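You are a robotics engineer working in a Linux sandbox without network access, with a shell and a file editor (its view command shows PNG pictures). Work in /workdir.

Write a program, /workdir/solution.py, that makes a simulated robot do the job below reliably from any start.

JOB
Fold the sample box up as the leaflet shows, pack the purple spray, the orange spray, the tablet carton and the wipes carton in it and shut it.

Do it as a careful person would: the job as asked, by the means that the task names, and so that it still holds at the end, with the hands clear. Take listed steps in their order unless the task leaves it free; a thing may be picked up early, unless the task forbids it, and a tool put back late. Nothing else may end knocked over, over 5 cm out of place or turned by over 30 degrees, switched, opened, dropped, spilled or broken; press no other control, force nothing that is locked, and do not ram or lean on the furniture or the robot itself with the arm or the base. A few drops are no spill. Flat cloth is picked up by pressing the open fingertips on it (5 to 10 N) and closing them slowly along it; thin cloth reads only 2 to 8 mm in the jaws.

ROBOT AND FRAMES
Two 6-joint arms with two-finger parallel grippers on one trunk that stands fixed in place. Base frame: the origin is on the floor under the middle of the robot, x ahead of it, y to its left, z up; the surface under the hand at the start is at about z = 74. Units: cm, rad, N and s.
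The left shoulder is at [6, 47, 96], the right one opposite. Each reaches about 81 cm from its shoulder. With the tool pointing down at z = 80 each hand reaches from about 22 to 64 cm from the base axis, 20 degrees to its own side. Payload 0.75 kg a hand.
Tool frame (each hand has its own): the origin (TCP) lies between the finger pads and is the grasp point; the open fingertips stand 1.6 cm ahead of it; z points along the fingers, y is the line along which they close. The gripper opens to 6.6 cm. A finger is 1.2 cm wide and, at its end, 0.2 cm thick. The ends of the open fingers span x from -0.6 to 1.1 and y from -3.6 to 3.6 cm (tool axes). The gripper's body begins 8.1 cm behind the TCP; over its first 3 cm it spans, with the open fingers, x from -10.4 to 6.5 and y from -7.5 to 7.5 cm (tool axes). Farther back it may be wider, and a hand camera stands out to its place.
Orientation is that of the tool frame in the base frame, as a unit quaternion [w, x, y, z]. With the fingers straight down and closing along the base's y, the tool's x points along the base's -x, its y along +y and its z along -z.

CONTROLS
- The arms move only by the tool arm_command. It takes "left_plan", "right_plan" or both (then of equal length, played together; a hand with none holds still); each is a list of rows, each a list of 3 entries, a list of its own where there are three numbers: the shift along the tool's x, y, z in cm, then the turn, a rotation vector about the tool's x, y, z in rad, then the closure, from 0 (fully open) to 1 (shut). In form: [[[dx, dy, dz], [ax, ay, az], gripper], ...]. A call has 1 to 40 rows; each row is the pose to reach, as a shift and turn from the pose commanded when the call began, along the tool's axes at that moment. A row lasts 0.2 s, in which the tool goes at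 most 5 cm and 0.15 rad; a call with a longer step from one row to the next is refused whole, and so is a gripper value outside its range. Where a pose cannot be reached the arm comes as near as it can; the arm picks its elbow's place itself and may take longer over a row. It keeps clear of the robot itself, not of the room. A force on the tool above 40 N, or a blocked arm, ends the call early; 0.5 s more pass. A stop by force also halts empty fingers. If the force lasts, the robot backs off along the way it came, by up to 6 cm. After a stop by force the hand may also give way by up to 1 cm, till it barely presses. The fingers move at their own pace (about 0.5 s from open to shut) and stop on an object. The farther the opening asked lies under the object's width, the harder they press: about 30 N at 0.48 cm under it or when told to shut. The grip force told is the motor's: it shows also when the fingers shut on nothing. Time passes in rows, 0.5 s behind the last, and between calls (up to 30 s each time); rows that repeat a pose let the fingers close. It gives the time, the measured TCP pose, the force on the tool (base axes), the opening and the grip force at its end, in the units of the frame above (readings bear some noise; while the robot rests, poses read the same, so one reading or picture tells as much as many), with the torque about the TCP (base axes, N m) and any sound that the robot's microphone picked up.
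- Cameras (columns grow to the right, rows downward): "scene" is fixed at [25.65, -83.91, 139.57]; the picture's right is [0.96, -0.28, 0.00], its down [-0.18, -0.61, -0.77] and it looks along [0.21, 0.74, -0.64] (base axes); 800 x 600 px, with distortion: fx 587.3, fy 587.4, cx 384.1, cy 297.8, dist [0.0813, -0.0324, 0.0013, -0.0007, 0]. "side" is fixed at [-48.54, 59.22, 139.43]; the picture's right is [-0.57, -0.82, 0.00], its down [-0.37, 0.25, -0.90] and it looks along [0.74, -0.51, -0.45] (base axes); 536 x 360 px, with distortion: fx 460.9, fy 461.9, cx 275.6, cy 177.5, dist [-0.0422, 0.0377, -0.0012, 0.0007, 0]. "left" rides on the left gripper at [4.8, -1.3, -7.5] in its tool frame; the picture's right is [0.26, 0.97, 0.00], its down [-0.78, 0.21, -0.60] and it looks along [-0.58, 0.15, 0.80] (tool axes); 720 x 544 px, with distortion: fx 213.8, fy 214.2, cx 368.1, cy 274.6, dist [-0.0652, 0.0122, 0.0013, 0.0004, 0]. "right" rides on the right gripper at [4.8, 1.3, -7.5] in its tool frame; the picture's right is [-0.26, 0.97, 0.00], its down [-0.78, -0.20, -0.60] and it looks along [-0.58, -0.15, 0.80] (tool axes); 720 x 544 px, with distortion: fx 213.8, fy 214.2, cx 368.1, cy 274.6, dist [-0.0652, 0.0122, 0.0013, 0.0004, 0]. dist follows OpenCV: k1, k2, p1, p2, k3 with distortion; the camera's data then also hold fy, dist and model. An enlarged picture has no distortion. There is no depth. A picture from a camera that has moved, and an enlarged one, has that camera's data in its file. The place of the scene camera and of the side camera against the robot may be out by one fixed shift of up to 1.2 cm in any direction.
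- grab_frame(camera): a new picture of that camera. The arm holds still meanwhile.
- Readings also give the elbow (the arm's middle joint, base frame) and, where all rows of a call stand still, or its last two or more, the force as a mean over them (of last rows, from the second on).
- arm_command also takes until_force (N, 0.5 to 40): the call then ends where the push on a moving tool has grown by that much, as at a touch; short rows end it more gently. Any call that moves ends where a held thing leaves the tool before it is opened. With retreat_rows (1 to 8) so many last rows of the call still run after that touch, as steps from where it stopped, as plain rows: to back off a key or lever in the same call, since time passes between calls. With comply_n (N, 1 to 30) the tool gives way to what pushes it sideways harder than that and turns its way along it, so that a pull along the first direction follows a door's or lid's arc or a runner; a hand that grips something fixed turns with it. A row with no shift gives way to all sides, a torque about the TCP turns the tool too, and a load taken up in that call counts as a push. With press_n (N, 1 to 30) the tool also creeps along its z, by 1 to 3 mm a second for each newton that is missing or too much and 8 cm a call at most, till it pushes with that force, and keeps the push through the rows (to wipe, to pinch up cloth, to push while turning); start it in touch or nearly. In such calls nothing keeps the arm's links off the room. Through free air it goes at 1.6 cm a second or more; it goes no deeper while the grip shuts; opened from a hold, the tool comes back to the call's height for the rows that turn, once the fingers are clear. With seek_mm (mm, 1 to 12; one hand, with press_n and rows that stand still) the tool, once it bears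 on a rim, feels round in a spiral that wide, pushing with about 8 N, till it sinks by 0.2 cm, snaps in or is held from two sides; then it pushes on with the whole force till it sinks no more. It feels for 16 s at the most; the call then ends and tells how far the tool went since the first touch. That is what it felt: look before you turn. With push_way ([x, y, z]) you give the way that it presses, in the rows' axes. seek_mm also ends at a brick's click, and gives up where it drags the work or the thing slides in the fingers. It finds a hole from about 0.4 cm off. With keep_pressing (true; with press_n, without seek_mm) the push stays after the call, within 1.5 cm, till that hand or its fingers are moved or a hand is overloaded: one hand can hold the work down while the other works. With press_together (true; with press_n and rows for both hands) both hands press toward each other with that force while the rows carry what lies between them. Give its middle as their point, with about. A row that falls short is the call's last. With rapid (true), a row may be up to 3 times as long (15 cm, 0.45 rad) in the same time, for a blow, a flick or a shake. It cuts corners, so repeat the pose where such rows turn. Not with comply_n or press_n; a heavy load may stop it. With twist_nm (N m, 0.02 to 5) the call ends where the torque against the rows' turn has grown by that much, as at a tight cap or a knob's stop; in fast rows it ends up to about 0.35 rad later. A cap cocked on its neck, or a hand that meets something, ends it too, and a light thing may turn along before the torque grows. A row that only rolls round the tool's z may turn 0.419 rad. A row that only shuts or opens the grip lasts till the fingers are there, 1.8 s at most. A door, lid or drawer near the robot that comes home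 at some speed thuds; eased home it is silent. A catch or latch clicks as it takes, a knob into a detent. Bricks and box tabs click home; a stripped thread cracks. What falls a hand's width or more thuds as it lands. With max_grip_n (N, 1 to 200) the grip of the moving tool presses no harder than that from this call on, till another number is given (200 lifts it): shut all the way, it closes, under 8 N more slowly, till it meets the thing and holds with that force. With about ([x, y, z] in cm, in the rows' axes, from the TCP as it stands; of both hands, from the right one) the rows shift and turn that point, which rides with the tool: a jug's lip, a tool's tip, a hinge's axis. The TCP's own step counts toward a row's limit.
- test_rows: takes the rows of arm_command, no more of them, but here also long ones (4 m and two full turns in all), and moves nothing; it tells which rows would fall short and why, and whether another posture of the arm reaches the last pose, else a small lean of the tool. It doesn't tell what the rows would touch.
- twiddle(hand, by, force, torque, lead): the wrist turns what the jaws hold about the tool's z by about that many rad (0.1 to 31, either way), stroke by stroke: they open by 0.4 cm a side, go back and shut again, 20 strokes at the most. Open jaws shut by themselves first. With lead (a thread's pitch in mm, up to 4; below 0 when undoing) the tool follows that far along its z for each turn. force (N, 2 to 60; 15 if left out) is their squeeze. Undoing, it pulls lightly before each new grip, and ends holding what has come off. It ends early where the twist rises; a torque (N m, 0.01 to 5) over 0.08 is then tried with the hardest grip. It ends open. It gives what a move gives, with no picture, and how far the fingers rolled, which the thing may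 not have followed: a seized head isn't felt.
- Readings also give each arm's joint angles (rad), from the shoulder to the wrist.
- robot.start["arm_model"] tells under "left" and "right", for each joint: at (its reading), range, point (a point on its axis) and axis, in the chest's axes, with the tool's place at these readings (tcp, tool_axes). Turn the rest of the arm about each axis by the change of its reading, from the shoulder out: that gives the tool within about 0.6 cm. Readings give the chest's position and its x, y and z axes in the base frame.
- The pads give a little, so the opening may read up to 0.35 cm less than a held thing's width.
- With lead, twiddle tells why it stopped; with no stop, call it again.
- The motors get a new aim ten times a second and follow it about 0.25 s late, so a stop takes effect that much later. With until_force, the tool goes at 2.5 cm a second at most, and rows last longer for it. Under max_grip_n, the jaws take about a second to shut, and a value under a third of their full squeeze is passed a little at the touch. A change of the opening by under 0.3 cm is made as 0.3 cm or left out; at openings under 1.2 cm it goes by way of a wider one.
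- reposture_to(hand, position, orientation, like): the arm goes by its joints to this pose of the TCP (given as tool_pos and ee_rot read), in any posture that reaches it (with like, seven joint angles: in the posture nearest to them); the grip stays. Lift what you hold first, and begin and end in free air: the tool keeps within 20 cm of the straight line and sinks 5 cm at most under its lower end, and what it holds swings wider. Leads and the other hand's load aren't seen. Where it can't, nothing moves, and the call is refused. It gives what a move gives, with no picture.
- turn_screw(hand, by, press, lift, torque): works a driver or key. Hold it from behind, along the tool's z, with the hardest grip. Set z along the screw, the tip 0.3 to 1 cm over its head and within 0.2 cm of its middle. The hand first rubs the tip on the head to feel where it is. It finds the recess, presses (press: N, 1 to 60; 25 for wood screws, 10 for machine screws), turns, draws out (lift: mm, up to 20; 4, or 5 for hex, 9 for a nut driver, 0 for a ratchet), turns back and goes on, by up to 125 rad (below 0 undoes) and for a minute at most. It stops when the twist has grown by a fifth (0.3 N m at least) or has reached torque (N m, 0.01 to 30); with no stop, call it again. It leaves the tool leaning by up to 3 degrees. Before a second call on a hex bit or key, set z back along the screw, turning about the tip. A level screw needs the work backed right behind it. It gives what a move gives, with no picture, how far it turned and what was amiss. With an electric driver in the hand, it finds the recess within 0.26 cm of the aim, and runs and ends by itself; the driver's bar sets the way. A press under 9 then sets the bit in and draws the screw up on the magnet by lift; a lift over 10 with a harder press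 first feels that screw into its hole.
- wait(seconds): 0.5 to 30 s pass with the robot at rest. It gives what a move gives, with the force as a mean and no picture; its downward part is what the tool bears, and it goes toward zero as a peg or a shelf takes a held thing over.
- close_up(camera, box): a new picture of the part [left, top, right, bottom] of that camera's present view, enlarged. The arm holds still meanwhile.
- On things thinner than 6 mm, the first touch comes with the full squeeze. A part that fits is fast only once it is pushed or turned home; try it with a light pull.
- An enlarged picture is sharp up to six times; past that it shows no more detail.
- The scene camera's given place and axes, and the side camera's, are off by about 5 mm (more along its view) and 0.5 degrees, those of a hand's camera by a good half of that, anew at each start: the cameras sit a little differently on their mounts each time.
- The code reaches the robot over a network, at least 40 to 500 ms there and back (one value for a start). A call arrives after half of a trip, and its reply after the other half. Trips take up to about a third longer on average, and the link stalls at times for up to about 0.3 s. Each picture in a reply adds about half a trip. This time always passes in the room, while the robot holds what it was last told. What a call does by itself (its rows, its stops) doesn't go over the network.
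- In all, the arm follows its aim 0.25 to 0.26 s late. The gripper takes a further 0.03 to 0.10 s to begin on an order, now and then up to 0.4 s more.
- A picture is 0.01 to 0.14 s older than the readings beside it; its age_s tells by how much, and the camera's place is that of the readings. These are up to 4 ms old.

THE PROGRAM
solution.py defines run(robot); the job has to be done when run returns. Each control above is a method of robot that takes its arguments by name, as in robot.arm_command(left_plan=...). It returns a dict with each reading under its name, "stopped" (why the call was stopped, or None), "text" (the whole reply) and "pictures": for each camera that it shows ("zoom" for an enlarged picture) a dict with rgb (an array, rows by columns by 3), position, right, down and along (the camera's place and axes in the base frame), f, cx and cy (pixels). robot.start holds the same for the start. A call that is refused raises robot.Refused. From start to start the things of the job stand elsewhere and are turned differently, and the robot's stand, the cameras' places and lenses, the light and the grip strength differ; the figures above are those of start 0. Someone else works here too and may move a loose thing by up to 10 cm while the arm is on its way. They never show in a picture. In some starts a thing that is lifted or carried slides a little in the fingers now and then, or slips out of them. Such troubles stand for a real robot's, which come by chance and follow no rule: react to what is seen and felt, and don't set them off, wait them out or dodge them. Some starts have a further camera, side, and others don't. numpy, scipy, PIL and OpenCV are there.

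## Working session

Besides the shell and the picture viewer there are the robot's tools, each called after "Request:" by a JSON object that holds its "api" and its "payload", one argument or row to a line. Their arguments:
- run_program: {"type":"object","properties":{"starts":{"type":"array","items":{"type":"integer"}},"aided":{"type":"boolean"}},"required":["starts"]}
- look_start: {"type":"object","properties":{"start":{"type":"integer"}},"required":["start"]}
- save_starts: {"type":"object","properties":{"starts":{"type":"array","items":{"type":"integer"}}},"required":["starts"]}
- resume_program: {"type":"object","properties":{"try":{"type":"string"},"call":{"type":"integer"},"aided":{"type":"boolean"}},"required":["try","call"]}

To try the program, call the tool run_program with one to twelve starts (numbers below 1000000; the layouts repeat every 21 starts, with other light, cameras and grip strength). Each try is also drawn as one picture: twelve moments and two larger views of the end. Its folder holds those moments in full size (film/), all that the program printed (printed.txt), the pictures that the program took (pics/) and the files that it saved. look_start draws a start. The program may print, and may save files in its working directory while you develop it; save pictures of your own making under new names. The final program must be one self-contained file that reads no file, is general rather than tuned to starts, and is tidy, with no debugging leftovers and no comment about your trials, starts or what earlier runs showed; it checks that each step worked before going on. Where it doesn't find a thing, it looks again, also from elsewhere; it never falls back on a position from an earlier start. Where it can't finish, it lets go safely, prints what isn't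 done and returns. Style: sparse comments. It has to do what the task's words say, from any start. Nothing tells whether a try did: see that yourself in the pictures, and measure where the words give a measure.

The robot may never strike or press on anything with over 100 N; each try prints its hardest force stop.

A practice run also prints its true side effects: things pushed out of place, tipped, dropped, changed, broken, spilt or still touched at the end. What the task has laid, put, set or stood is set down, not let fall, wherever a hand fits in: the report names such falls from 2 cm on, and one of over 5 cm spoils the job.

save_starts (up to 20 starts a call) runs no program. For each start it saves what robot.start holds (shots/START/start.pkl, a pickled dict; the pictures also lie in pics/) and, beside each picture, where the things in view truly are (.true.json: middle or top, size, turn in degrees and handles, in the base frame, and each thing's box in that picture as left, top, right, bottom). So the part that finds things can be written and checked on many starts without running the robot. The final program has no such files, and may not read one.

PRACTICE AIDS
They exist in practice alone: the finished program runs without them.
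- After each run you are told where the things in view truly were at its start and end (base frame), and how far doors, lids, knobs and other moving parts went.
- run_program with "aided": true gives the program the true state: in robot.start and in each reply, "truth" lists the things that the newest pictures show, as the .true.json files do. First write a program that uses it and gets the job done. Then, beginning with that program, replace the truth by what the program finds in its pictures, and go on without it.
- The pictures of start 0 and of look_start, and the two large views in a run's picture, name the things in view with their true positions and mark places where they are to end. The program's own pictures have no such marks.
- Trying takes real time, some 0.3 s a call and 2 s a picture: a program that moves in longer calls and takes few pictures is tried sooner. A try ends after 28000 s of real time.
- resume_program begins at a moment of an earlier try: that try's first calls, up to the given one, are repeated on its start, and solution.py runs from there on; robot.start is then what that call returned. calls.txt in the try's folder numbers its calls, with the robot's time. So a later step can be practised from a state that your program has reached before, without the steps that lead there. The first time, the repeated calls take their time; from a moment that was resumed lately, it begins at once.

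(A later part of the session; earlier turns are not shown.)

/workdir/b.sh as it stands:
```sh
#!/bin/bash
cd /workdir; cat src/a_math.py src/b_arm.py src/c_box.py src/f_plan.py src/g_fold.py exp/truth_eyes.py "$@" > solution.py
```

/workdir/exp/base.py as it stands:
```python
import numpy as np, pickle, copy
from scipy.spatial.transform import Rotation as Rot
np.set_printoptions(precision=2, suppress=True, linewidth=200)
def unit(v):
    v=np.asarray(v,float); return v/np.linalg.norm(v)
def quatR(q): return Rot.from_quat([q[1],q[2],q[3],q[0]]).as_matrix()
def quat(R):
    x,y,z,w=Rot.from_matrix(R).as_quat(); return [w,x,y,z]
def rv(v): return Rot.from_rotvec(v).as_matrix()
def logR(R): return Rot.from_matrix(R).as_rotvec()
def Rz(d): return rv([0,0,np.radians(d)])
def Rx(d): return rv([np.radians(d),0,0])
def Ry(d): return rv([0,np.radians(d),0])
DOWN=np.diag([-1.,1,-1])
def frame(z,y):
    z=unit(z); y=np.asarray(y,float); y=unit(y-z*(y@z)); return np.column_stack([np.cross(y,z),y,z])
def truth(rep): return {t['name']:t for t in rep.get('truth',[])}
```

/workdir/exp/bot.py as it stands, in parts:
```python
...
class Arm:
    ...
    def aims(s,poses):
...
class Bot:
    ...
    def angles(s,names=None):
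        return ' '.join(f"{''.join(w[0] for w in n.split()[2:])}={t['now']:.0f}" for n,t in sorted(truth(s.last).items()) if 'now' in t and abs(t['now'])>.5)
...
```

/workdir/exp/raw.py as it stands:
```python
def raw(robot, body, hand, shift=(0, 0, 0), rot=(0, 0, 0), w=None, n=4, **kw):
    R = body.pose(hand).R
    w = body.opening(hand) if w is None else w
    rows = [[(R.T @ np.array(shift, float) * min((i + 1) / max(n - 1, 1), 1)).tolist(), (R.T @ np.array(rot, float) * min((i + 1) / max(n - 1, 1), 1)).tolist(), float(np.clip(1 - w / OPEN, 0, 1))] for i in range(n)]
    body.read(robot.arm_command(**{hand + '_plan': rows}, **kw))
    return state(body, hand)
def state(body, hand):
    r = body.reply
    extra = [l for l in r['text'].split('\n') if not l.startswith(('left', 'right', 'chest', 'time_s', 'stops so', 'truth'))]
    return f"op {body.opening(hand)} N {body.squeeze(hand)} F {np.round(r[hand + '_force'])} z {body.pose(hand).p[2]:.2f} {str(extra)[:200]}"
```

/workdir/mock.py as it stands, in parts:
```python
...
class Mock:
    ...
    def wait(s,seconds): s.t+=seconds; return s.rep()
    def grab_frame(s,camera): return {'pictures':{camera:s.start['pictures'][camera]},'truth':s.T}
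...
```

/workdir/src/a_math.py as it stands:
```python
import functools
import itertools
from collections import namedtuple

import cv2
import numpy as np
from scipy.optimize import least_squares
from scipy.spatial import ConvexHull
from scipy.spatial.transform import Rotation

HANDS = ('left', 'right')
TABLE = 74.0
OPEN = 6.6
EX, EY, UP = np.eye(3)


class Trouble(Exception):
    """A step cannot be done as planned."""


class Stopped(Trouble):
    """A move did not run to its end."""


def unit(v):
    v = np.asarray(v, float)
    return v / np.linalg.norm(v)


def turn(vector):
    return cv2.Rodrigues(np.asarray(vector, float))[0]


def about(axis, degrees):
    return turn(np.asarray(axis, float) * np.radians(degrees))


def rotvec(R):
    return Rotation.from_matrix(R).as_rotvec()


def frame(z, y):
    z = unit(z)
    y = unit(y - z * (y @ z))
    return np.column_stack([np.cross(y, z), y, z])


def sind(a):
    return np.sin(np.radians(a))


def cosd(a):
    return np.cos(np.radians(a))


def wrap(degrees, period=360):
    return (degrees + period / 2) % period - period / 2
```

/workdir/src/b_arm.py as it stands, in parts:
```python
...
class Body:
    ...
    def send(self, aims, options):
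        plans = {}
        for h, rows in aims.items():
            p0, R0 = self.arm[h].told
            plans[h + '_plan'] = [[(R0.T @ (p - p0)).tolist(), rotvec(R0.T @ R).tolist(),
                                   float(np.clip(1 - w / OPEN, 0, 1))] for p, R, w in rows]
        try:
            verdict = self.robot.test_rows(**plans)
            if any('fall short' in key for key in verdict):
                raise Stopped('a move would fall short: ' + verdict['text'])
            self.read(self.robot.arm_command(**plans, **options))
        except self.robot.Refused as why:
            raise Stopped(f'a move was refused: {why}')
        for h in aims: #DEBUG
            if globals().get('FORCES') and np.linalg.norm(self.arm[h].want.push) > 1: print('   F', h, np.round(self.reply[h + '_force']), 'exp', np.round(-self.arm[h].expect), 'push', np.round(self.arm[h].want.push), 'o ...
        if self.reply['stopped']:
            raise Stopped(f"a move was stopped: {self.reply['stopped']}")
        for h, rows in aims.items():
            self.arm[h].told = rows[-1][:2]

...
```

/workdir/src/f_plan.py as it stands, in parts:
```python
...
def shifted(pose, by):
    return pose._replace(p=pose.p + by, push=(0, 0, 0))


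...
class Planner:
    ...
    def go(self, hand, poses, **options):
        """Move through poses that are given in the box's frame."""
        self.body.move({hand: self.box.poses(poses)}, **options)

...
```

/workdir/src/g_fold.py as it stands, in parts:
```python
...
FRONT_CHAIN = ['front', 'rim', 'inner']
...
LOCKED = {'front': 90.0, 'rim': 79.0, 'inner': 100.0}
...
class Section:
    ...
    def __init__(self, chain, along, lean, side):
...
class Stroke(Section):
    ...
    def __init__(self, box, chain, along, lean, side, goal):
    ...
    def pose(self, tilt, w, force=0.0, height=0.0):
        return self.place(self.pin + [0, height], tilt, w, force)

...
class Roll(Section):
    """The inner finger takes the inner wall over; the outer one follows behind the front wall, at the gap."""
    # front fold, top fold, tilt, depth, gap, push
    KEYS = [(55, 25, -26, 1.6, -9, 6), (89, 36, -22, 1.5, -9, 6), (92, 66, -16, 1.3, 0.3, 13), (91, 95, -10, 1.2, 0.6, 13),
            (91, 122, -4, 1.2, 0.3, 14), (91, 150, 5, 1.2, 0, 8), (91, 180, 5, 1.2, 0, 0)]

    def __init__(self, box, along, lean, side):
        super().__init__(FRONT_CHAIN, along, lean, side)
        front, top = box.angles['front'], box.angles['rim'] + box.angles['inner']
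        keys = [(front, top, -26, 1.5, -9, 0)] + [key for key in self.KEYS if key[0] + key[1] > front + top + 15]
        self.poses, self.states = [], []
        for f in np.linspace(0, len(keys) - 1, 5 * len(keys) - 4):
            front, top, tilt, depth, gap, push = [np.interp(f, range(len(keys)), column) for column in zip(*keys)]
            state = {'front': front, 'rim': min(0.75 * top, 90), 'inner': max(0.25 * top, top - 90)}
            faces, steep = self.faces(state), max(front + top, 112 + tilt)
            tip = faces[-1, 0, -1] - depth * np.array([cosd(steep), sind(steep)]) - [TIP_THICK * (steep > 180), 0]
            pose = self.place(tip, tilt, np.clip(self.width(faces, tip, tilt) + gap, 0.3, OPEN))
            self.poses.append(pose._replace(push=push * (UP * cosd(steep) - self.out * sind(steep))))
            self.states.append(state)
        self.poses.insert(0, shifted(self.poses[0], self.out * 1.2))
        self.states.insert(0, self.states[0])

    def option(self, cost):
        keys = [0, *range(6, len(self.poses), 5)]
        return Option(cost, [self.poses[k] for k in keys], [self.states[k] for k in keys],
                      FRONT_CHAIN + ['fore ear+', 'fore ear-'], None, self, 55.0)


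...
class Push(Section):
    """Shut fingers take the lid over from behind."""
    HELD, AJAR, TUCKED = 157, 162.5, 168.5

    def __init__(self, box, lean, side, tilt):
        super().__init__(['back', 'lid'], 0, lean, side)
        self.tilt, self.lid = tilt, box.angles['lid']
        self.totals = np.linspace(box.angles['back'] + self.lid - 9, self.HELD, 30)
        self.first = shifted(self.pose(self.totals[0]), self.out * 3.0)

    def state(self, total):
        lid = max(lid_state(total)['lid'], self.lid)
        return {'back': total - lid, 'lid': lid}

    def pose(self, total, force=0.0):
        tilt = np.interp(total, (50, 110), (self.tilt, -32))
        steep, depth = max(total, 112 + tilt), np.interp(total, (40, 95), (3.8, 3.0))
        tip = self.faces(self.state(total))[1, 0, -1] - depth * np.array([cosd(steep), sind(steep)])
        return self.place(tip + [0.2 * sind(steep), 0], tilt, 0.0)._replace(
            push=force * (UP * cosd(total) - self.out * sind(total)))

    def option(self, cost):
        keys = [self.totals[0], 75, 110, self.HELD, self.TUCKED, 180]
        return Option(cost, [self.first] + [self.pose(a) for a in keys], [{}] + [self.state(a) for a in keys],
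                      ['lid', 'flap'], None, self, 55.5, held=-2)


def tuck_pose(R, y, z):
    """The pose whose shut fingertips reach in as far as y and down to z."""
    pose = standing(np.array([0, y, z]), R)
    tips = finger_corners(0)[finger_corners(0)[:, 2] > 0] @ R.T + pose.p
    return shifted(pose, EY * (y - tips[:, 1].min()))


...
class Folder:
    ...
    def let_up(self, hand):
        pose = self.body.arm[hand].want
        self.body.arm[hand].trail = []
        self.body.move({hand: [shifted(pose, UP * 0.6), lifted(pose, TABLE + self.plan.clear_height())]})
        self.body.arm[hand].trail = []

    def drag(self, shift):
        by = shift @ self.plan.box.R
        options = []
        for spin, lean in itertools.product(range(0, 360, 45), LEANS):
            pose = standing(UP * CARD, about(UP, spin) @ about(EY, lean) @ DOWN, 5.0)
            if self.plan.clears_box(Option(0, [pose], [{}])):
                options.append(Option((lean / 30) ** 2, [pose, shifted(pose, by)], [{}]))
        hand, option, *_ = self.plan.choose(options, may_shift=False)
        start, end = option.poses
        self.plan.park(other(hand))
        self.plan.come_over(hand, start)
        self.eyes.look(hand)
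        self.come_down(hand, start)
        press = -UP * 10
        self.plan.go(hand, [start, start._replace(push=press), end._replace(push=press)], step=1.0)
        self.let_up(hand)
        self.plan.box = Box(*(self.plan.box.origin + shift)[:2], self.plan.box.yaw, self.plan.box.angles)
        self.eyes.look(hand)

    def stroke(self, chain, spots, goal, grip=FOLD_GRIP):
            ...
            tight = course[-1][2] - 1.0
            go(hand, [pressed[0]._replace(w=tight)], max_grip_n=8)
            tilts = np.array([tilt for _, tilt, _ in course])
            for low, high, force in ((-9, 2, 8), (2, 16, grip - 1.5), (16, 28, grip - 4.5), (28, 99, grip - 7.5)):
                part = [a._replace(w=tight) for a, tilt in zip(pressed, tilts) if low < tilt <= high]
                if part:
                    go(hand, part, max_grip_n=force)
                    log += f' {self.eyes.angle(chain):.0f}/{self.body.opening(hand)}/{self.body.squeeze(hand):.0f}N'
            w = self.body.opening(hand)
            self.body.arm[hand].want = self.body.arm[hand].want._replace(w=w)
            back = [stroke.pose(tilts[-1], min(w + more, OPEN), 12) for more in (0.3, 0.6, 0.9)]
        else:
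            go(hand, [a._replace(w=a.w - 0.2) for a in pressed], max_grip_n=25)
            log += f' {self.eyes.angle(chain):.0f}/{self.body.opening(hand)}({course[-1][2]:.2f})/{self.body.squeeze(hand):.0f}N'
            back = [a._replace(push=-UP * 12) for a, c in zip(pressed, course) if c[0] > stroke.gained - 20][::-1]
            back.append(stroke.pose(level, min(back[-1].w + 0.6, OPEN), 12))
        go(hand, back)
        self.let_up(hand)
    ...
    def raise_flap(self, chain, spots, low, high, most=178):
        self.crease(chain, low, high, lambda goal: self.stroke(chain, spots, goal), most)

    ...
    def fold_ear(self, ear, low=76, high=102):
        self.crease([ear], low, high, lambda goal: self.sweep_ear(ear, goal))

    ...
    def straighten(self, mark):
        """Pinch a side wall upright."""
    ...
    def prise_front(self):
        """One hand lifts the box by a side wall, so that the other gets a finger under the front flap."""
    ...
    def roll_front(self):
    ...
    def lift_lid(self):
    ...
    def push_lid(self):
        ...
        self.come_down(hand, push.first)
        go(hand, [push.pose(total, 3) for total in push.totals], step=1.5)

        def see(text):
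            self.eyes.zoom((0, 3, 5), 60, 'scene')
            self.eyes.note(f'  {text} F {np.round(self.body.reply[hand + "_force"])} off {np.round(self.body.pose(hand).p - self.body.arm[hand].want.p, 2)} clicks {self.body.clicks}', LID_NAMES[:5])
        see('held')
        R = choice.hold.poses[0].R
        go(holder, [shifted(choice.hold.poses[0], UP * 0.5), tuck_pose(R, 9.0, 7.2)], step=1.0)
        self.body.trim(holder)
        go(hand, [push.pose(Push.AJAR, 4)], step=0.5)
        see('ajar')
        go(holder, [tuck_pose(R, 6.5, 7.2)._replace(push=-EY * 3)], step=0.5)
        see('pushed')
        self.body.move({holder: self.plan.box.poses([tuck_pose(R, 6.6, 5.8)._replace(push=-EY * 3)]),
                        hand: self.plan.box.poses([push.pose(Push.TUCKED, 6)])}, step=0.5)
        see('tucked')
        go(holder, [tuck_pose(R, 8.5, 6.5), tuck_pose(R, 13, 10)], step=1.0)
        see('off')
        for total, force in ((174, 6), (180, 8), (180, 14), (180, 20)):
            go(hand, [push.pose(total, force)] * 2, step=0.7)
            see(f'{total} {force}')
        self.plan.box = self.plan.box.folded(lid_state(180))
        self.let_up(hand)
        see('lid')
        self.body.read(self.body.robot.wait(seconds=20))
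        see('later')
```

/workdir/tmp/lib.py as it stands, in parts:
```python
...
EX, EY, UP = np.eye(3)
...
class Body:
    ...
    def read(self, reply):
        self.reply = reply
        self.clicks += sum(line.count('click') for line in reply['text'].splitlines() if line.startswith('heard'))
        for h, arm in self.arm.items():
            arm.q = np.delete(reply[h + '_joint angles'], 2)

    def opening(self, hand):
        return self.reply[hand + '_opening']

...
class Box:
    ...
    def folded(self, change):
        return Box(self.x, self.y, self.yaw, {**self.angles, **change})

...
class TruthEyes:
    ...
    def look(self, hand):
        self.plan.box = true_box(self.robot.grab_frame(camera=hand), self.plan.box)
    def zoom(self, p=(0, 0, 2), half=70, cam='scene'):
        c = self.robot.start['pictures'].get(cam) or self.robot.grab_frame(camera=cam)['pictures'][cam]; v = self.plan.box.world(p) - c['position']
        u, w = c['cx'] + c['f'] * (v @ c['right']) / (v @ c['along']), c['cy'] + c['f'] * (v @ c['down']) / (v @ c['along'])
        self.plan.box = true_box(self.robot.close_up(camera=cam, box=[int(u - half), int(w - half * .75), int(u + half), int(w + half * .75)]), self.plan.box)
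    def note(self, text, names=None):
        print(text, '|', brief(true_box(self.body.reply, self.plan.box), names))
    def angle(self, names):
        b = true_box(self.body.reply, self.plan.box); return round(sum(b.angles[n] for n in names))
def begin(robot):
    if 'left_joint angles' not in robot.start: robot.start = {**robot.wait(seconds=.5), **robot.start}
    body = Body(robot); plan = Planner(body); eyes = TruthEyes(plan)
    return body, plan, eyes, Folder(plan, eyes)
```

View /workdir/tmp/m.png

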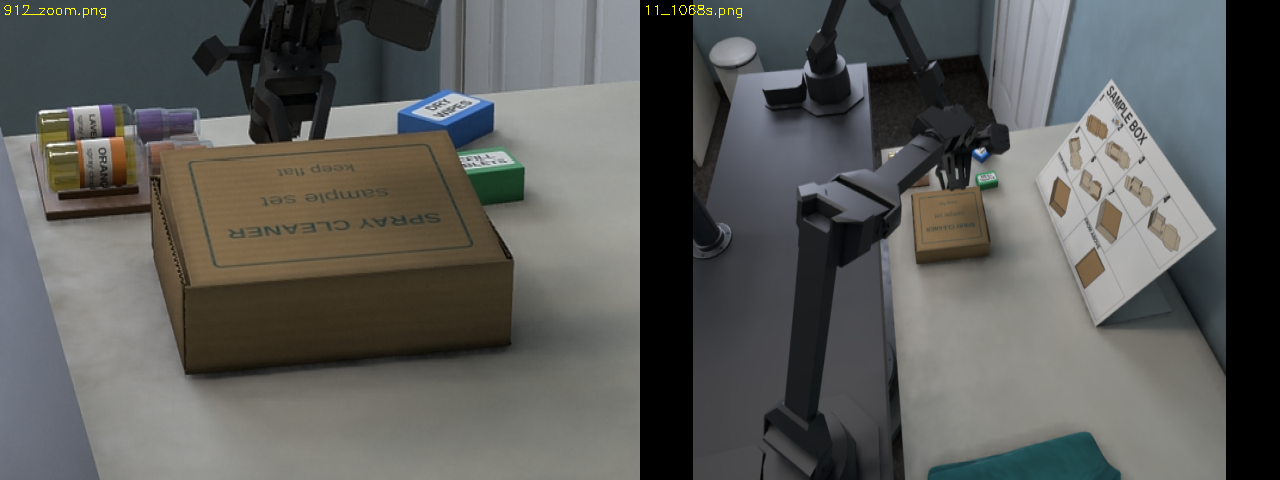

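```bash
cd /workdir; cat > exp/m12.py <<'E'
BOX=(36.5,0.4,-3)
ANGLES={'side+':90,'side-':90,'fore ear+':90,'fore ear-':90,'rear ear+':90,'rear ear-':89,'wing+':88,'wing-':86,'flap':92.5,'back':88,'lid':92,**LOCKED}
def run(robot):
    body,plan,eyes,f=begin(robot)
    def see(t):
        T={}
        for c in ('side','scene'): T.update({x['name'][11:]:x['now'] for x in robot.grab_frame(camera=c)['truth'] if 'now' in x and ('lid' in x['name'] or 'back wall' in x['name'])})
        print(t, body.reply['time_s'], T)
    push=Push(plan.box.folded({'back':20,'lid':0}),0,-1,-45)
    for t in (1,30,90):
        plan.go('right',[push.pose(172),push.pose(180,6),push.pose(181,10)],step=.7)
        for _ in range(max(t//30,1)): body.read(robot.wait(seconds=min(t,30)))
        see(f'held {t}')
        plan.go('right',[push.pose(180),shifted(push.pose(180),UP*6)],step=.7); see('up')
E
./b.sh exp/raw.py exp/m12.py; python3 mock.py 9 2>&1 | tail -1
```

```text
mock ok 150.0 13
```

Request:
{"api": "resume_program", "payload": {
  "try": "057_start9",
  "call": 829,
  "aided": true
}}

```text
start 9: the program ran to its end; ended at 1167 s after 30 calls; force stops 0; side effects: none; picture: runs/059_start9/film.png
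truly, at the start (base frame, cm): sample box middle [38.3, -8.9, 74.1], turned 176.0 degrees; purple spray middle [27.6, 26.2, 76.1], turned -92.0 degrees; sample box inside top [38.3, -9.1, 74.3], turned 176.0 degrees; orange spray middle [27.4, 19.8, 76.1], turned -92.0 degrees; tablet carton middle [50.3, 14.1, 75.1], turned 4.0 degrees; wipes carton middle [51.7, 25.2, 75.0], turned 37.0 degrees; bottle rest middle [27.4, 23.0, 74.6], turned -92.0 degrees; sample box right side middle [26.3, -8.1, 74.1], turned to 0.0 degrees (shut 90.0, open 0.0); sample box right front ear middle [27.0, 2.6, 74.1], turned to -0.0 degrees (shut 90.0, open 0.0); sample box inner wall middle [39.4, 7.0, 74.1], turned to 0.0 degrees (shut 90.0, open 0.0); sample box right back ear middle [25.6, -18.6, 74.1], turned to 0.0 degrees (shut 90.0, open 0.0); sample box front wall middle [39.0, 1.6, 74.1], turned to -0.0 degrees (shut 90.0, open 0.0); sample box wall top middle [39.2, 4.4, 74.1], turned to -0.0 degrees (shut 90.0, open 0.0); sample box back wall middle [37.6, -19.5, 74.1], turned to -0.0 degrees (shut 90.0, open 0.0); sample box left side middle [50.3, -9.7, 74.1], turned to 0.0 degrees (shut 90.0, open 0.0); sample box right lid wing middle [25.9, -29.1, 74.1], turned to 0.0 degrees (shut 90.0, open 0.0)
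truly, at the end (base frame, cm): sample box middle [36.5, 0.1, 74.1], turned 177.0 degrees; purple spray middle [27.6, 26.2, 76.1], turned -92.0 degrees; orange spray middle [27.4, 19.8, 76.1], turned -92.0 degrees; tablet carton middle [50.3, 14.1, 75.1], turned 4.0 degrees; wipes carton middle [51.7, 25.2, 75.0], turned 37.0 degrees; sample box front wall middle [37.0, 8.3, 76.6], turned to 89.5 degrees (shut 90.0, open 0.0); sample box wall top middle [37.0, 8.0, 79.0], turned to 79.4 degrees (shut 90.0, open 0.0); sample box inner wall middle [36.9, 7.6, 76.7], turned to 99.6 degrees (shut 90.0, open 0.0); sample box lid flap middle [36.9, 6.7, 81.4], turned to 92.5 degrees (shut 90.0, open 0.0); sample box lid middle [36.5, -1.0, 81.2], turned to 77.5 degrees (shut 90.0, open 0.0); sample box right lid wing middle [27.3, 0.3, 79.5], turned to 87.9 degrees (shut 90.0, open 0.0); sample box left side middle [46.2, -0.4, 76.6], turned to 89.6 degrees (shut 90.0, open 0.0); sample box right side middle [26.9, 0.6, 76.6], turned to 90.0 degrees (shut 90.0, open 0.0); sample box back wall middle [36.1, -8.2, 76.6], turned to 85.7 degrees (shut 90.0, open 0.0); bottle rest middle [27.4, 23.0, 74.6], turned -92.0 degrees; box leaflet middle [75.3, -8.4, 87.3], turned -89.0 degrees
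truly, parts that move: sample box right side turns from 90 (shut) to 0 (open) degrees: 0 at the start, 0 to 90.1 on the way, 90 at the end; sample box right front ear turns from 90 (shut) to 0 (open) degrees: -0 at the start, -0 to -0 on the way, -0 at the end; sample box inner wall turns from 90 (shut) to 0 (open) degrees: 0 at the start, 0 to 99.6 on the way, 99.6 at the end; sample box right back ear turns from 90 (shut) to 0 (open) degrees: 0 at the start, 0 to 0 on the way, 0 at the end; sample box front wall turns from 90 (shut) to 0 (open) degrees: -0 at the start, -0 to 89.5 on the way, 89.5 at the end; sample box wall top turns from 90 (shut) to 0 (open) degrees: -0 at the start, -0 to 79.4 on the way, 79.4 at the end; sample box back wall turns from 90 (shut) to 0 (open) degrees: -0 at the start, -0 to 90.5 on the way, 85.7 at the end; sample box left side turns from 90 (shut) to 0 (open) degrees: 0 at the start, 0 to 89.6 on the way, 89.6 at the end
held 1 1028.2 {'lid flap': 94.7, 'lid': 92.0, 'right lid wing': 87.9, 'back wall': 90.5}
up 1031.5 {'lid flap': 92.5, 'lid': 77.5, 'right lid wing': 87.9, 'back wall': 85.7, 'left lid wing': 87.8}
held 30 1065.3 {'lid flap': 100.3, 'lid': 92.3, 'left lid wing': 87.8, 'right lid wing': 87.8, 'back wall': 90.5}
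up 1068.5 {'lid flap': 92.5, 'lid': 77.5, 'right lid wing': 87.9, 'back wall': 85.7, 'left lid wing': 87.8}
held 90 1163.5 {'lid flap': 103.5, 'lid': 92.4, 'left lid wing': 87.8, 'right lid wing': 87.8, 'back wall': 90.5}
up 1166.7 {'lid flap': 92.5, 'lid': 77.5, 'right lid wing': 87.9, 'back wall': 85.7}
```

```bash
cd /workdir
python3 - <<'E'
s=open('src/g_fold.py').read()
s=s.replace("HELD, AJAR, TUCKED = 157, 162.5, 168.5","HELD, AJAR, TUCKED = 150, 162.5, 168.5")
s=s.replace("tuck_pose(R, 9.0, 7.2)], step=1.0)","tuck_pose(R, 10.2, 7.3)], step=1.0)").replace("[tuck_pose(R, 6.5, 7.2)._replace","[tuck_pose(R, 6.7, 7.2)._replace").replace("tuck_pose(R, 6.6, 5.8)","tuck_pose(R, 6.8, 5.8)")
s=s.replace("self.eyes.zoom((0, 3, 5), 60, 'scene')","self.eyes.zoom((0, 0, 4), 60, 'side')")
s=s.replace("((174, 6), (180, 8), (180, 14), (180, 20))","((174, 6), (180, 8), (180, 12))")
s=s.replace("""        self.let_up(hand)
        see('lid')""","""        go(hand, [push.pose(180), shifted(push.pose(180), UP * 7)], step=1.0)
        see('lid')""")
s=s.replace("""            w = self.body.opening(hand)
            self.body.arm[hand].want""","""            if chain == globals().get('HOLD_TEST'): self.body.read(self.body.robot.wait(seconds=20)); log += f' held {self.eyes.angle(chain):.0f}' #DEBUG
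            w = self.body.opening(hand)
            self.body.arm[hand].want""")
open('src/g_fold.py','w').write(s)
E
cat > exp/m1.py <<'E'
HOLD_TEST=['side+']
def run(robot):
    body,plan,eyes,f=begin(robot)
    for m in '+-':
        f.raise_flap(['side' + m], (0, 3, -3, 5.5, -5.5), 83, 99, 164)
    for m in '+-':
        f.fold_ear('fore ear' + m)
    for m in '+-':
        f.fold_ear('rear ear' + m, 88, 114)
    for m in '+-':
        if plan.box.angles['side' + m] < 84: f.straighten(m)
    f.prise_front()
    f.roll_front()
    for m in '+-':
        f.raise_flap(['wing' + m], (0, 2, -2), 80, 90, 166)
    f.raise_flap(['flap'], (0, 3, -3), 64, 76, 166)
    f.lift_lid()
    f.push_lid()
E
./b.sh exp/m1.py; time python3 mock.py 9 2>&1 | tail -12 | cut -c1-200
```

```text
before 0 -55 [[-1.0, -0.0, -0.0], [0.0, 0.8, -0.6], [0.0, -0.6, -0.8]] | (38.3,-6.9,-4) back=33 lid=0 flap=70 rear ear+=101 rear ear-=101 wing+=85 wing-=85
  held F [0 0 0] off [-0.17  0.25 -0.12] clicks 0 | (38.3,-6.9,-4) back=33 lid=0 flap=70 wing+=85 wing-=85
  ajar F [0 0 0] off [-0.23  0.17 -0.31] clicks 0 | (38.3,-6.9,-4) back=33 lid=0 flap=70 wing+=85 wing-=85
  pushed F [0 0 0] off [-0.23  0.17 -0.31] clicks 0 | (38.3,-6.9,-4) back=33 lid=0 flap=70 wing+=85 wing-=85
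  tucked F [0 0 0] off [-0.34  0.05 -0.66] clicks 0 | (38.3,-6.9,-4) back=33 lid=0 flap=70 wing+=85 wing-=85
  off F [0 0 0] off [-0.34  0.05 -0.66] clicks 0 | (38.3,-6.9,-4) back=33 lid=0 flap=70 wing+=85 wing-=85
  174 6 F [0 0 0] off [-0.34 -0.   -0.7 ] clicks 0 | (38.3,-6.9,-4) back=33 lid=0 flap=70 wing+=85 wing-=85
  180 8 F [0 0 0] off [-0.41 -0.18 -1.06] clicks 0 | (38.3,-6.9,-4) back=33 lid=0 flap=70 wing+=85 wing-=85
  180 12 F [0 0 0] off [-1.06 -0.93 -2.28] clicks 0 | (38.3,-6.9,-4) back=33 lid=0 flap=70 wing+=85 wing-=85
  lid F [0 0 0] off [0.05 0.32 2.17] clicks 0 | (38.3,-6.9,-4) back=90 lid=90 flap=70 wing+=85 wing-=85
  later F [0 0 0] off [0.05 0.32 2.17] clicks 0 | (38.3,-6.9,-4) back=90 lid=90 flap=70 wing+=85 wing-=85
mock ok 819.0 280
real	0m17.734s
user	0m17.266s
sys	0m0.206s
```

Request:
{"api": "run_program", "payload": {
  "starts": [9],
  "aided": true
}}

```text
start 9: the program crashed; ended at 531 s after 409 calls; force stops 4, the hardest at 41 N; side effects: sample box is still touched; sample box inner is still touched; picture: runs/060_start9/film.png
truly, at the start (base frame, cm): sample box middle [38.3, -8.9, 74.1], turned 176.0 degrees; purple spray middle [27.6, 26.2, 76.1], turned -92.0 degrees; sample box inside top [38.3, -9.1, 74.3], turned 176.0 degrees; orange spray middle [27.4, 19.8, 76.1], turned -92.0 degrees; tablet carton middle [50.3, 14.1, 75.1], turned 4.0 degrees; wipes carton middle [51.7, 25.2, 75.0], turned 37.0 degrees; bottle rest middle [27.4, 23.0, 74.6], turned -92.0 degrees; sample box right side middle [26.3, -8.1, 74.1], turned to 0.0 degrees (shut 90.0, open 0.0); sample box right front ear middle [27.0, 2.6, 74.1], turned to -0.0 degrees (shut 90.0, open 0.0); sample box inner wall middle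 [39.4, 7.0, 74.1], turned to 0.0 degrees (shut 90.0, open 0.0); sample box right back ear middle [25.6, -18.6, 74.1], turned to 0.0 degrees (shut 90.0, open 0.0); sample box front wall middle [39.0, 1.6, 74.1], turned to -0.0 degrees (shut 90.0, open 0.0); sample box wall top middle [39.2, 4.4, 74.1], turned to -0.0 degrees (shut 90.0, open 0.0); sample box back wall middle [37.6, -19.5, 74.1], turned to -0.0 degrees (shut 90.0, open 0.0); sample box left side middle [50.3, -9.7, 74.1], turned to 0.0 degrees (shut 90.0, open 0.0); sample box right lid wing middle [25.9, -29.1, 74.1], turned to 0.0 degrees (shut 90.0, open 0.0)
truly, at the end (base frame, cm): sample box middle [37.9, -7.6, 74.1], turned 176.0 degrees; purple spray middle [27.6, 26.2, 76.1], turned -92.0 degrees; sample box inside top [37.9, -7.7, 74.3], turned 176.0 degrees; orange spray middle [27.4, 19.8, 76.1], turned -92.0 degrees; tablet carton middle [50.3, 14.1, 75.1], turned 4.0 degrees; wipes carton middle [51.7, 25.2, 75.0], turned 37.0 degrees; sample box wall top middle [38.4, 0.0, 79.1], turned to 63.6 degrees (shut 90.0, open 0.0); sample box inner wall middle [38.2, -2.6, 79.3], turned to 21.3 degrees (shut 90.0, open 0.0); sample box front wall middle [38.4, 0.5, 76.6], turned to 92.5 degrees (shut 90.0, open 0.0); sample box back wall middle [37.3, -18.1, 74.2], turned to 0.0 degrees (shut 90.0, open 0.0); sample box left back ear middle [44.7, -15.9, 76.8], turned to 88.4 degrees (shut 90.0, open 0.0); sample box right front ear middle [31.0, -0.6, 76.8], turned to 116.5 degrees (shut 90.0, open 0.0); sample box right back ear middle [30.2, -15.0, 76.8], turned to 87.9 degrees (shut 90.0, open 0.0); sample box left front ear middle [45.6, -1.5, 76.8], turned to 117.0 degrees (shut 90.0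, open 0.0); sample box left side middle [47.8, -8.2, 76.6], turned to 83.5 degrees (shut 90.0, open 0.0); sample box right side middle [28.0, -6.9, 76.6], turned to 83.6 degrees (shut 90.0, open 0.0)
truly, parts that move: sample box right side turns from 90 (shut) to 0 (open) degrees: 0 at the start, 0 to 160.4 on the way, 83.6 at the end; sample box right front ear turns from 90 (shut) to 0 (open) degrees: -0 at the start, -76 to 155.3 on the way, 116.5 at the end; sample box inner wall turns from 90 (shut) to 0 (open) degrees: 0 at the start, 0 to 21.3 on the way, 21.3 at the end; sample box right back ear turns from 90 (shut) to 0 (open) degrees: 0 at the start, -75.9 to 169.9 on the way, 87.9 at the end; sample box front wall turns from 90 (shut) to 0 (open) degrees: -0 at the start, -0 to 94.5 on the way, 92.5 at the end; sample box wall top turns from 90 (shut) to 0 (open) degrees: -0 at the start, -0 to 63.6 on the way, 63.6 at the end; sample box back wall turns from 90 (shut) to 0 (open) degrees: -0 at the start, -1.1 to 0.1 on the way, 0 at the end; sample box left side turns from 90 (shut) to 0 (open) degrees: 0 at the start, 0 to 147.7 on the way, 83.5 at the end
nd): the force on the tool passed its limit at 41 N (the readings are from after the stop); the commanded pose is now the measured one
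right lean -12 plan 162 160/1.44(1.42)/11N | (40.2,-9.2,-4) side-=87
left ear plan 159 bent (150, 73) | (40.2,-9.3,-4) side+=73 fore ear+=78
left ear plan 159 bent (155, 91) | (40.2,-9.3,-4) side-=82 fore ear-=80
right ear plan 178 bent (170, 70) | (40.2,-9.2,-4) side+=70 rear ear+=89
right ear plan 178 bent (170, 76) | (40.1,-9.2,-4) side-=76 rear ear-=88
right straighten | (40.0,-9.2,-4) side+=84 side-=76
right straighten | (40.0,-9.2,-4) side+=84 side-=88
  lifted right - op 0.18 N 33.2 | (39.9,-9.2,-4) side+=84 side-=75
  down | (39.7,-9.2,-4) front=5 rim=2 inner=2 side+=84 side-=82
  up | (39.7,-9.2,-4) front=60 rim=8 inner=6 side+=84 side-=82
left prise | (39.7,-9.0,-4) front=27 rim=1 inner=1 side+=84 side-=82
  55,19 op 0.33 N 0.1 F [-6. 15. 12.]  | (37.9,-7.6,-4) front=55 rim=14 inner=13 side+=78 side-=81 fore ear+=80 fore ear-=81
  89,27 op 0.33 N 0.2 F [-6. 17.  8.]  | (37.9,-7.6,-4) front=93 rim=12 inner=9 side+=78 side-=80 fore ear+=103 fore ear-=106
  92,50 op 0.59 N 0.1 F [-5. 17. 10.]  | (37.9,-7.6,-4) front=94 rim=56 inner=12 side+=78 side-=80 fore ear+=114 fore ear-=122
  91,71 op 4.88 N 0.0 F [-11.  18.  21.]  | (37.9,-7.6,-4) front=93 rim=63 inner=19 side+=82 side-=83 fore ear+=117 fore ear-=116
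Traceback (most recent call last):
  File "solution.py", line 1212, in run
    f.roll_front()
    ~~~~~~~~~~~~^^
  File "solution.py", line 1073, in roll_front
    self.plan.go(hand, push.poses[a:a + 5], step=1.0, max_grip_n=30)
    ~~~~~~~~~~~~^^^^^^^^^^^^^^^^^^^^^^^^^^^^^^^^^^^^^^^^^^^^^^^^^^^^
  File "solution.py", line 579, in go
    self.body.move({hand: self.box.poses(poses)}, **options)
    ~~~~~~~~~~~~~~^^^^^^^^^^^^^^^^^^^^^^^^^^^^^^^^^^^^^^^^^^
  File "solution.py", line 231, in move
    self.send({h: aims[h][:n] for h in ways}, options)
    ~~~~~~~~~^^^^^^^^^^^^^^^^^^^^^^^^^^^^^^^^^^^^^^^^^
  File "solution.py", line 254, in send
    raise Stopped(f"a move was stopped: {self.reply['stopped']}")
<run_path>.Stopped: a move was stopped: stopped in row 5 (left hand): the force on the tool passed its limit at 40 N (the readings are from after the stop); the commanded pose is now the measured one
```

```bash
cd /workdir; head -12 runs/060_start9/printed.txt | cut -c1-220; grep -n "" runs/041_start9/printed.txt | tail -12 | cut -c1-200; grep -n "" runs/046_start9/printed.txt | head -12 | cut -c1-200
```

```text
a move was stopped: stopped in row 2 (right hand): the force on the tool passed its limit at 40 N (the readings are from after the stop); the commanded pose is now the measured one
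right lean 0 plan 130 136/1.59(1.94)/0N | (31.8,-10.8,-1) side+=70
right lean 0 plan 162 148/1.52(1.42)/9N | (31.6,-10.9,-1) side+=84
a move was stopped: stopped in row 2 (right hand): the force on the tool passed its limit at 40 N (the readings are from after the stop); the commanded pose is now the measured one
right lean -12 plan 75 16/5.88/8N 33/5.33/10N 47/5.0/8N 66/4.74/5N | (39.2,-9.7,-5) side-=30
right lean -12 plan 129 130/1.48(1.83)/0N | (39.8,-9.6,-5) side-=68
a move was stopped: stopped in row 2 (right hand): the force on the tool passed its limit at 41 N (the readings are from after the stop); the commanded pose is now the measured one
right lean -12 plan 162 160/1.44(1.42)/11N | (40.2,-9.2,-4) side-=87
left ear plan 159 bent (150, 73) | (40.2,-9.3,-4) side+=73 fore ear+=78
left ear plan 159 bent (155, 91) | (40.2,-9.3,-4) side-=82 fore ear-=80
right ear plan 178 bent (170, 70) | (40.2,-9.2,-4) side+=70 rear ear+=89
right ear plan 178 bent (170, 76) | (40.1,-9.2,-4) side-=76 rear ear-=88
15:  down | (38.4,-8.7,-2) front=4 rim=2 inner=1 side+=88 side-=82
16:  up | (38.4,-8.7,-2) front=61 rim=8 inner=6 side+=88 side-=82
17:left prise | (38.4,-8.6,-2) front=27 rim=1 inner=1 side+=88 side-=82
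18:  55,19 op 0.22 N 0.0 F [-6. 15. 11.]  | (37.6,-7.1,-3) front=55 rim=14 inner=13 side+=81 side-=81 fore ear+=81 fore ear-=81
19:  89,27 op 0.18 N 0.2 F [-5. 18.  7.]  | (37.6,-7.1,-3) front=92 rim=12 inner=9 side+=80 side-=81 fore ear+=104 fore ear-=105
20:  92,50 op 0.44 N 0.0 F [-4. 16. 10.]  | (37.6,-7.1,-3) front=93 rim=56 inner=12 side+=80 side-=81 fore ear+=108 fore ear-=108
21:  91,71 op 4.81 N 0.9 F [-6. 12. 11.]  | (37.6,-7.1,-3) front=84 rim=93 inner=16 side+=91 side-=90 fore ear+=93 fore ear-=90
22:  91,90 op 4.07 N 0.9 F [-5. 12. 10.]  | (37.6,-7.1,-3) front=88 rim=97 inner=47 side+=90 side-=90 fore ear+=90 fore ear-=90
23:  91,90 op 2.7 N 3.0 F [-5. 11.  5.]  | (37.6,-7.1,-3) front=89 rim=97 inner=62 side+=90 side-=90 fore ear+=90 fore ear-=90
24:  91,90 op 1.37 N 18.7 F [  6. -20.  -1.]  | (37.6,-7.0,-3) front=90 rim=71 inner=101 side+=89 side-=90 fore ear+=90 fore ear-=90
25:  pinch op 0.85 N 33.2 ['chest axes', 'stops so far', 'truth', 'pictures'] | (37.6,-7.0,-3) front=90 rim=69 inner=111
26:left front lean -42 | (37.6,-7.0,-3) front=50 rim=54 inner=59
1:right lean 0 plan 62 5/6.22/6N 24/6.07/12N 39/5.88/8N 60/5.33/5N | (31.8,-10.6,0) side+=27
2:right lean 0 plan 130 132/1.41(1.67)/0N | (31.5,-10.6,0) side+=70
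3:right lean 0 plan 162 148/1.55(1.42)/9N | (31.3,-10.6,0) side+=84
4:a move was stopped: stopped in row 2 (right hand): the force on the tool passed its limit at 43 N (the readings are from after the stop); the commanded pose is now the measured one
5:a move was stopped: stopped in row 2 (right hand): the force on the tool passed its limit at 44 N (the readings are from after the stop); the commanded pose is now the measured one
6:a move was stopped: stopped in row 2 (right hand): the force on the tool passed its limit at 40 N (the readings are from after the stop); the commanded pose is now the measured one
7:a move was stopped: stopped in row 2 (right hand): the force on the tool passed its limit at 41 N (the readings are from after the stop); the commanded pose is now the measured one
8:a move was stopped: stopped in row 2 (right hand): the force on the tool passed its limit at 40 N (the readings are from after the stop); the commanded pose is now the measured one
9:a move was stopped: stopped in row 2 (right hand): the force on the tool passed its limit at 44 N (the readings are from after the stop); the commanded pose is now the measured one
10:a move was stopped: stopped in row 2 (right hand): the force on the tool passed its limit at 40 N (the readings are from after the stop); the commanded pose is now the measured one
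11:a move was stopped: stopped in row 2 (right hand): the force on the tool passed its limit at 40 N (the readings are from after the stop); the commanded pose is now the measured one
12:Traceback (most recent call last):
```

```bash
cd /workdir
python3 - <<'E'
s=open('src/g_fold.py').read()
old=s[s.index("    KEYS = [(55, 25"):s.index("    def __init__(self, box, along, lean, side):\n        super().__init__(FRONT_CHAIN, along, lean, side)\n        front, top")]
new='''    KEYS = [(55, 25, -26, 1.6, -9, 6), (86, 34, -22, 1.5, -9, 6), (85, 64, -16, 1.3, 0.6, 12), (84, 95, -10, 1.2, 0.6, 13),
            (86, 122, -4, 1.2, 0.3, 14), (89, 150, 5, 1.2, 0, 8), (91, 180, 5, 1.2, 0, 0)]

'''
s=s.replace(old,new)
open('src/g_fold.py','w').write(s)
E
tail -n 60 runs/060_start9/calls.txt | grep -v test_rows | tr '\n' ';'
```

```text
350 457.6 s close_up;352 458.9 s arm_command;354 460.9 s arm_command;356 465.1 s arm_command;358 468.0 s arm_command;360 469.3 s arm_command;362 471.6 s arm_command;364 473.1 s arm_command;365 473.2 s grab_frame;366 474.8 s reposture_to;368 477.7 s arm_command;369 478.5 s reposture_to;371 484.1 s arm_command;373 487.4 s arm_command;374 487.5 s grab_frame;376 489.2 s arm_command;378 491.3 s arm_command;380 493.2 s arm_command;381 493.3 s grab_frame;382 494.8 s reposture_to;384 502.1 s arm_command;385 503.0 s reposture_to;387 510.1 s arm_command;389 512.3 s arm_command;390 513.1 s reposture_to;392 514.3 s arm_command;393 514.4 s grab_frame;395 516.1 s arm_command;397 518.2 s arm_command;399 519.7 s arm_command;401 522.5 s arm_command;403 525.1 s arm_command;405 527.3 s arm_command;407 529.8 s arm_command;409 531.4 s arm_command;
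```

```bash
cd /workdir; cat > exp/m13.py <<'E'
BOX=(39.7,-9.0,-4)
ANGLES={'side+':84,'side-':82,'fore ear+':78,'fore ear-':80,'rear ear+':89,'rear ear-':88,'front':27}
def run(robot):
    body,plan,eyes,f=begin(robot)
    eyes.look('left')
    f.roll_front()
    for m in '+-':
        f.raise_flap(['wing' + m], (0, 2, -2), 80, 90, 166)
    f.raise_flap(['flap'], (0, 3, -3), 64, 76, 166)
    f.lift_lid()
    f.push_lid()
E
./b.sh exp/m13.py; time python3 mock.py 9 2>&1 | tail -1 | cut -c1-200
```

```text
mock ok 396.20000000000005 135
real	0m6.538s
user	0m6.513s
sys	0m0.122s
```

Request:
{"api": "resume_program", "payload": {
  "try": "060_start9",
  "call": 364,
  "aided": true
}}

```text
start 9: the program crashed; ended at 540 s after 57 calls; force stops 4, the hardest at 41 N; side effects: sample box is still touched; sample box inner is still touched; picture: runs/061_start9/film.png
truly, at the start (base frame, cm): sample box middle [38.3, -8.9, 74.1], turned 176.0 degrees; purple spray middle [27.6, 26.2, 76.1], turned -92.0 degrees; sample box inside top [38.3, -9.1, 74.3], turned 176.0 degrees; orange spray middle [27.4, 19.8, 76.1], turned -92.0 degrees; tablet carton middle [50.3, 14.1, 75.1], turned 4.0 degrees; wipes carton middle [51.7, 25.2, 75.0], turned 37.0 degrees; bottle rest middle [27.4, 23.0, 74.6], turned -92.0 degrees; sample box right side middle [26.3, -8.1, 74.1], turned to 0.0 degrees (shut 90.0, open 0.0); sample box right front ear middle [27.0, 2.6, 74.1], turned to -0.0 degrees (shut 90.0, open 0.0); sample box inner wall middle [39.4, 7.0, 74.1], turned to 0.0 degrees (shut 90.0, open 0.0); sample box right back ear middle [25.6, -18.6, 74.1], turned to 0.0 degrees (shut 90.0, open 0.0); sample box front wall middle [39.0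, 1.6, 74.1], turned to -0.0 degrees (shut 90.0, open 0.0); sample box wall top middle [39.2, 4.4, 74.1], turned to -0.0 degrees (shut 90.0, open 0.0); sample box back wall middle [37.6, -19.5, 74.1], turned to -0.0 degrees (shut 90.0, open 0.0); sample box left side middle [50.3, -9.7, 74.1], turned to 0.0 degrees (shut 90.0, open 0.0); sample box right lid wing middle [25.9, -29.1, 74.1], turned to 0.0 degrees (shut 90.0, open 0.0)
truly, at the end (base frame, cm): sample box middle [37.7, -7.7, 74.1], turned 176.0 degrees; purple spray middle [27.6, 26.2, 76.1], turned -92.0 degrees; sample box inside top [37.7, -7.8, 74.3], turned 176.0 degrees; orange spray middle [27.4, 19.8, 76.1], turned -92.0 degrees; tablet carton middle [50.3, 14.1, 75.1], turned 4.0 degrees; wipes carton middle [51.7, 25.2, 75.0], turned 37.0 degrees; sample box wall top middle [38.2, 0.1, 79.0], turned to 84.9 degrees (shut 90.0, open 0.0); sample box inner wall middle [38.0, -2.6, 78.8], turned to 9.6 degrees (shut 90.0, open 0.0); sample box front wall middle [38.3, 0.5, 76.6], turned to 90.5 degrees (shut 90.0, open 0.0); sample box back wall middle [36.9, -18.2, 74.2], turned to 0.1 degrees (shut 90.0, open 0.0); sample box left back ear middle [44.1, -16.0, 76.6], turned to 88.4 degrees (shut 90.0, open 0.0); sample box left front ear middle [45.0, -0.4, 76.6], turned to 90.0 degrees (shut 90.0, open 0.0); sample box right front ear middle [31.5, 0.6, 76.6], turned to 90.0 degrees (shut 90.0, open 0.0); sample box right back ear middle [30.1, -15.1, 76.6], turned to 87.9 degrees (shut 90.0, open 0.0); sample box left side middle [47.3, -8.4, 76.6], turned to 89.4 degrees (shut 90.0, open 0.0); sample box right side middle [28.0, -7.0, 76.6], turned to 89.4 degrees (shut 90.0, open 0.0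)
truly, parts that move: sample box right side turns from 90 (shut) to 0 (open) degrees: 0 at the start, 0 to 160.4 on the way, 89.4 at the end; sample box right front ear turns from 90 (shut) to 0 (open) degrees: -0 at the start, -76 to 155.3 on the way, 90 at the end; sample box inner wall turns from 90 (shut) to 0 (open) degrees: 0 at the start, 0 to 18.7 on the way, 9.6 at the end; sample box right back ear turns from 90 (shut) to 0 (open) degrees: 0 at the start, -75.9 to 169.9 on the way, 87.9 at the end; sample box front wall turns from 90 (shut) to 0 (open) degrees: -0 at the start, -0 to 94.6 on the way, 90.5 at the end; sample box wall top turns from 90 (shut) to 0 (open) degrees: -0 at the start, -0 to 90.3 on the way, 84.9 at the end; sample box back wall turns from 90 (shut) to 0 (open) degrees: -0 at the start, -1.1 to 0.1 on the way, 0.1 at the end; sample box left side turns from 90 (shut) to 0 (open) degrees: 0 at the start, 0 to 147.7 on the way, 89.4 at the end
  55,19 op 0.33 N 0.0 F [-6. 16. 11.]  | (37.6,-7.6,-4) front=55 rim=15 inner=14 side+=78 side-=81 fore ear+=80 fore ear-=81
  86,26 op 0.33 N 0.0 F [-6. 16.  7.]  | (37.6,-7.6,-4) front=92 rim=9 inner=8 side+=78 side-=80 fore ear+=95 fore ear-=97
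  85,48 op 0.63 N 0.1 F [-4. 17.  8.]  | (37.6,-7.6,-4) front=95 rim=36 inner=13 side+=78 side-=80 fore ear+=113 fore ear-=123
  84,71 op 4.51 N 2.0 F [-4.  8. 10.]  | (37.6,-7.6,-4) front=88 rim=83 inner=12 side+=88 side-=88 fore ear+=110 fore ear-=106
  86,90 op 3.96 N 0.0 F [-11.  19.  23.]  | (37.6,-7.6,-4) front=88 rim=90 inner=13 side+=92 side-=89 fore ear+=106 fore ear-=89
  89,90 op 3.4 N 22.2 F [-13.  22.  25.]  | (37.6,-7.6,-4) front=88 rim=87 inner=18 side+=92 side-=89 fore ear+=105 fore ear-=90
  91,90 op 1.15 N 5.4 F [ 1. -6. 13.]  | (37.7,-7.7,-4) front=90 rim=90 inner=15 side+=89 side-=89 fore ear+=93 fore ear-=90
  seat op 0.3 N 1.2 clicks 0 | (37.7,-7.7,-4) front=91 rim=90 inner=10
Traceback (most recent call last):
  File "solution.py", line 1205, in run
    f.roll_front()
    ~~~~~~~~~~~~^^
  File "solution.py", line 1080, in roll_front
    self.plan.go(hand, [shifted(pinch, -UP * depth)._replace(push=-UP * force)] * 2)
    ~~~~~~~~~~~~^^^^^^^^^^^^^^^^^^^^^^^^^^^^^^^^^^^^^^^^^^^^^^^^^^^^^^^^^^^^^^^^^^^^
  File "solution.py", line 579, in go
    self.body.move({hand: self.box.poses(poses)}, **options)
    ~~~~~~~~~~~~~~^^^^^^^^^^^^^^^^^^^^^^^^^^^^^^^^^^^^^^^^^^
  File "solution.py", line 231, in move
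    self.send({h: aims[h][:n] for h in ways}, options)
    ~~~~~~~~~^^^^^^^^^^^^^^^^^^^^^^^^^^^^^^^^^^^^^^^^^
  File "solution.py", line 254, in send
    raise Stopped(f"a move was stopped: {self.reply['stopped']}")
<run_path>.Stopped: a move was stopped: stopped in row 2 (left hand): the force on the tool passed its limit at 40 N (the readings are from after the stop); the commanded pose is now the measured one
```

```bash
cd /workdir
cat > exp/m14.py <<'E'
FORCES=1
def run(robot):
    body,plan,eyes,f=begin(robot)
    for m in '+-':
        f.raise_flap(['side' + m], (0, 3, -3, 5.5, -5.5), 88, 99, 166)
    eyes.note('end')
E
python3 - <<'E'
s=open('src/b_arm.py').read()
s=s.replace(""", 'push', np.round(self.arm[h].want.push), 'off', self.pose(h).p - self.arm[h].want.p, 'lag', self.arm[h].lag, 'bias', self.arm[h].bias[:3] * 1000) #DEBUG""",""", 'push', round(self.arm[h].want.push[2]), 'off', self.pose(h).p - self.arm[h].want.p, 'lag', self.arm[h].lag[:3].astype(int), len(aims[h])) #DEBUG""")
open('src/b_arm.py','w').write(s)
E
./b.sh exp/m14.py; python3 mock.py 9 2>&1 | tail -1 | cut -c1-200
```

```text
mock ok 197.60000000000008 64
```

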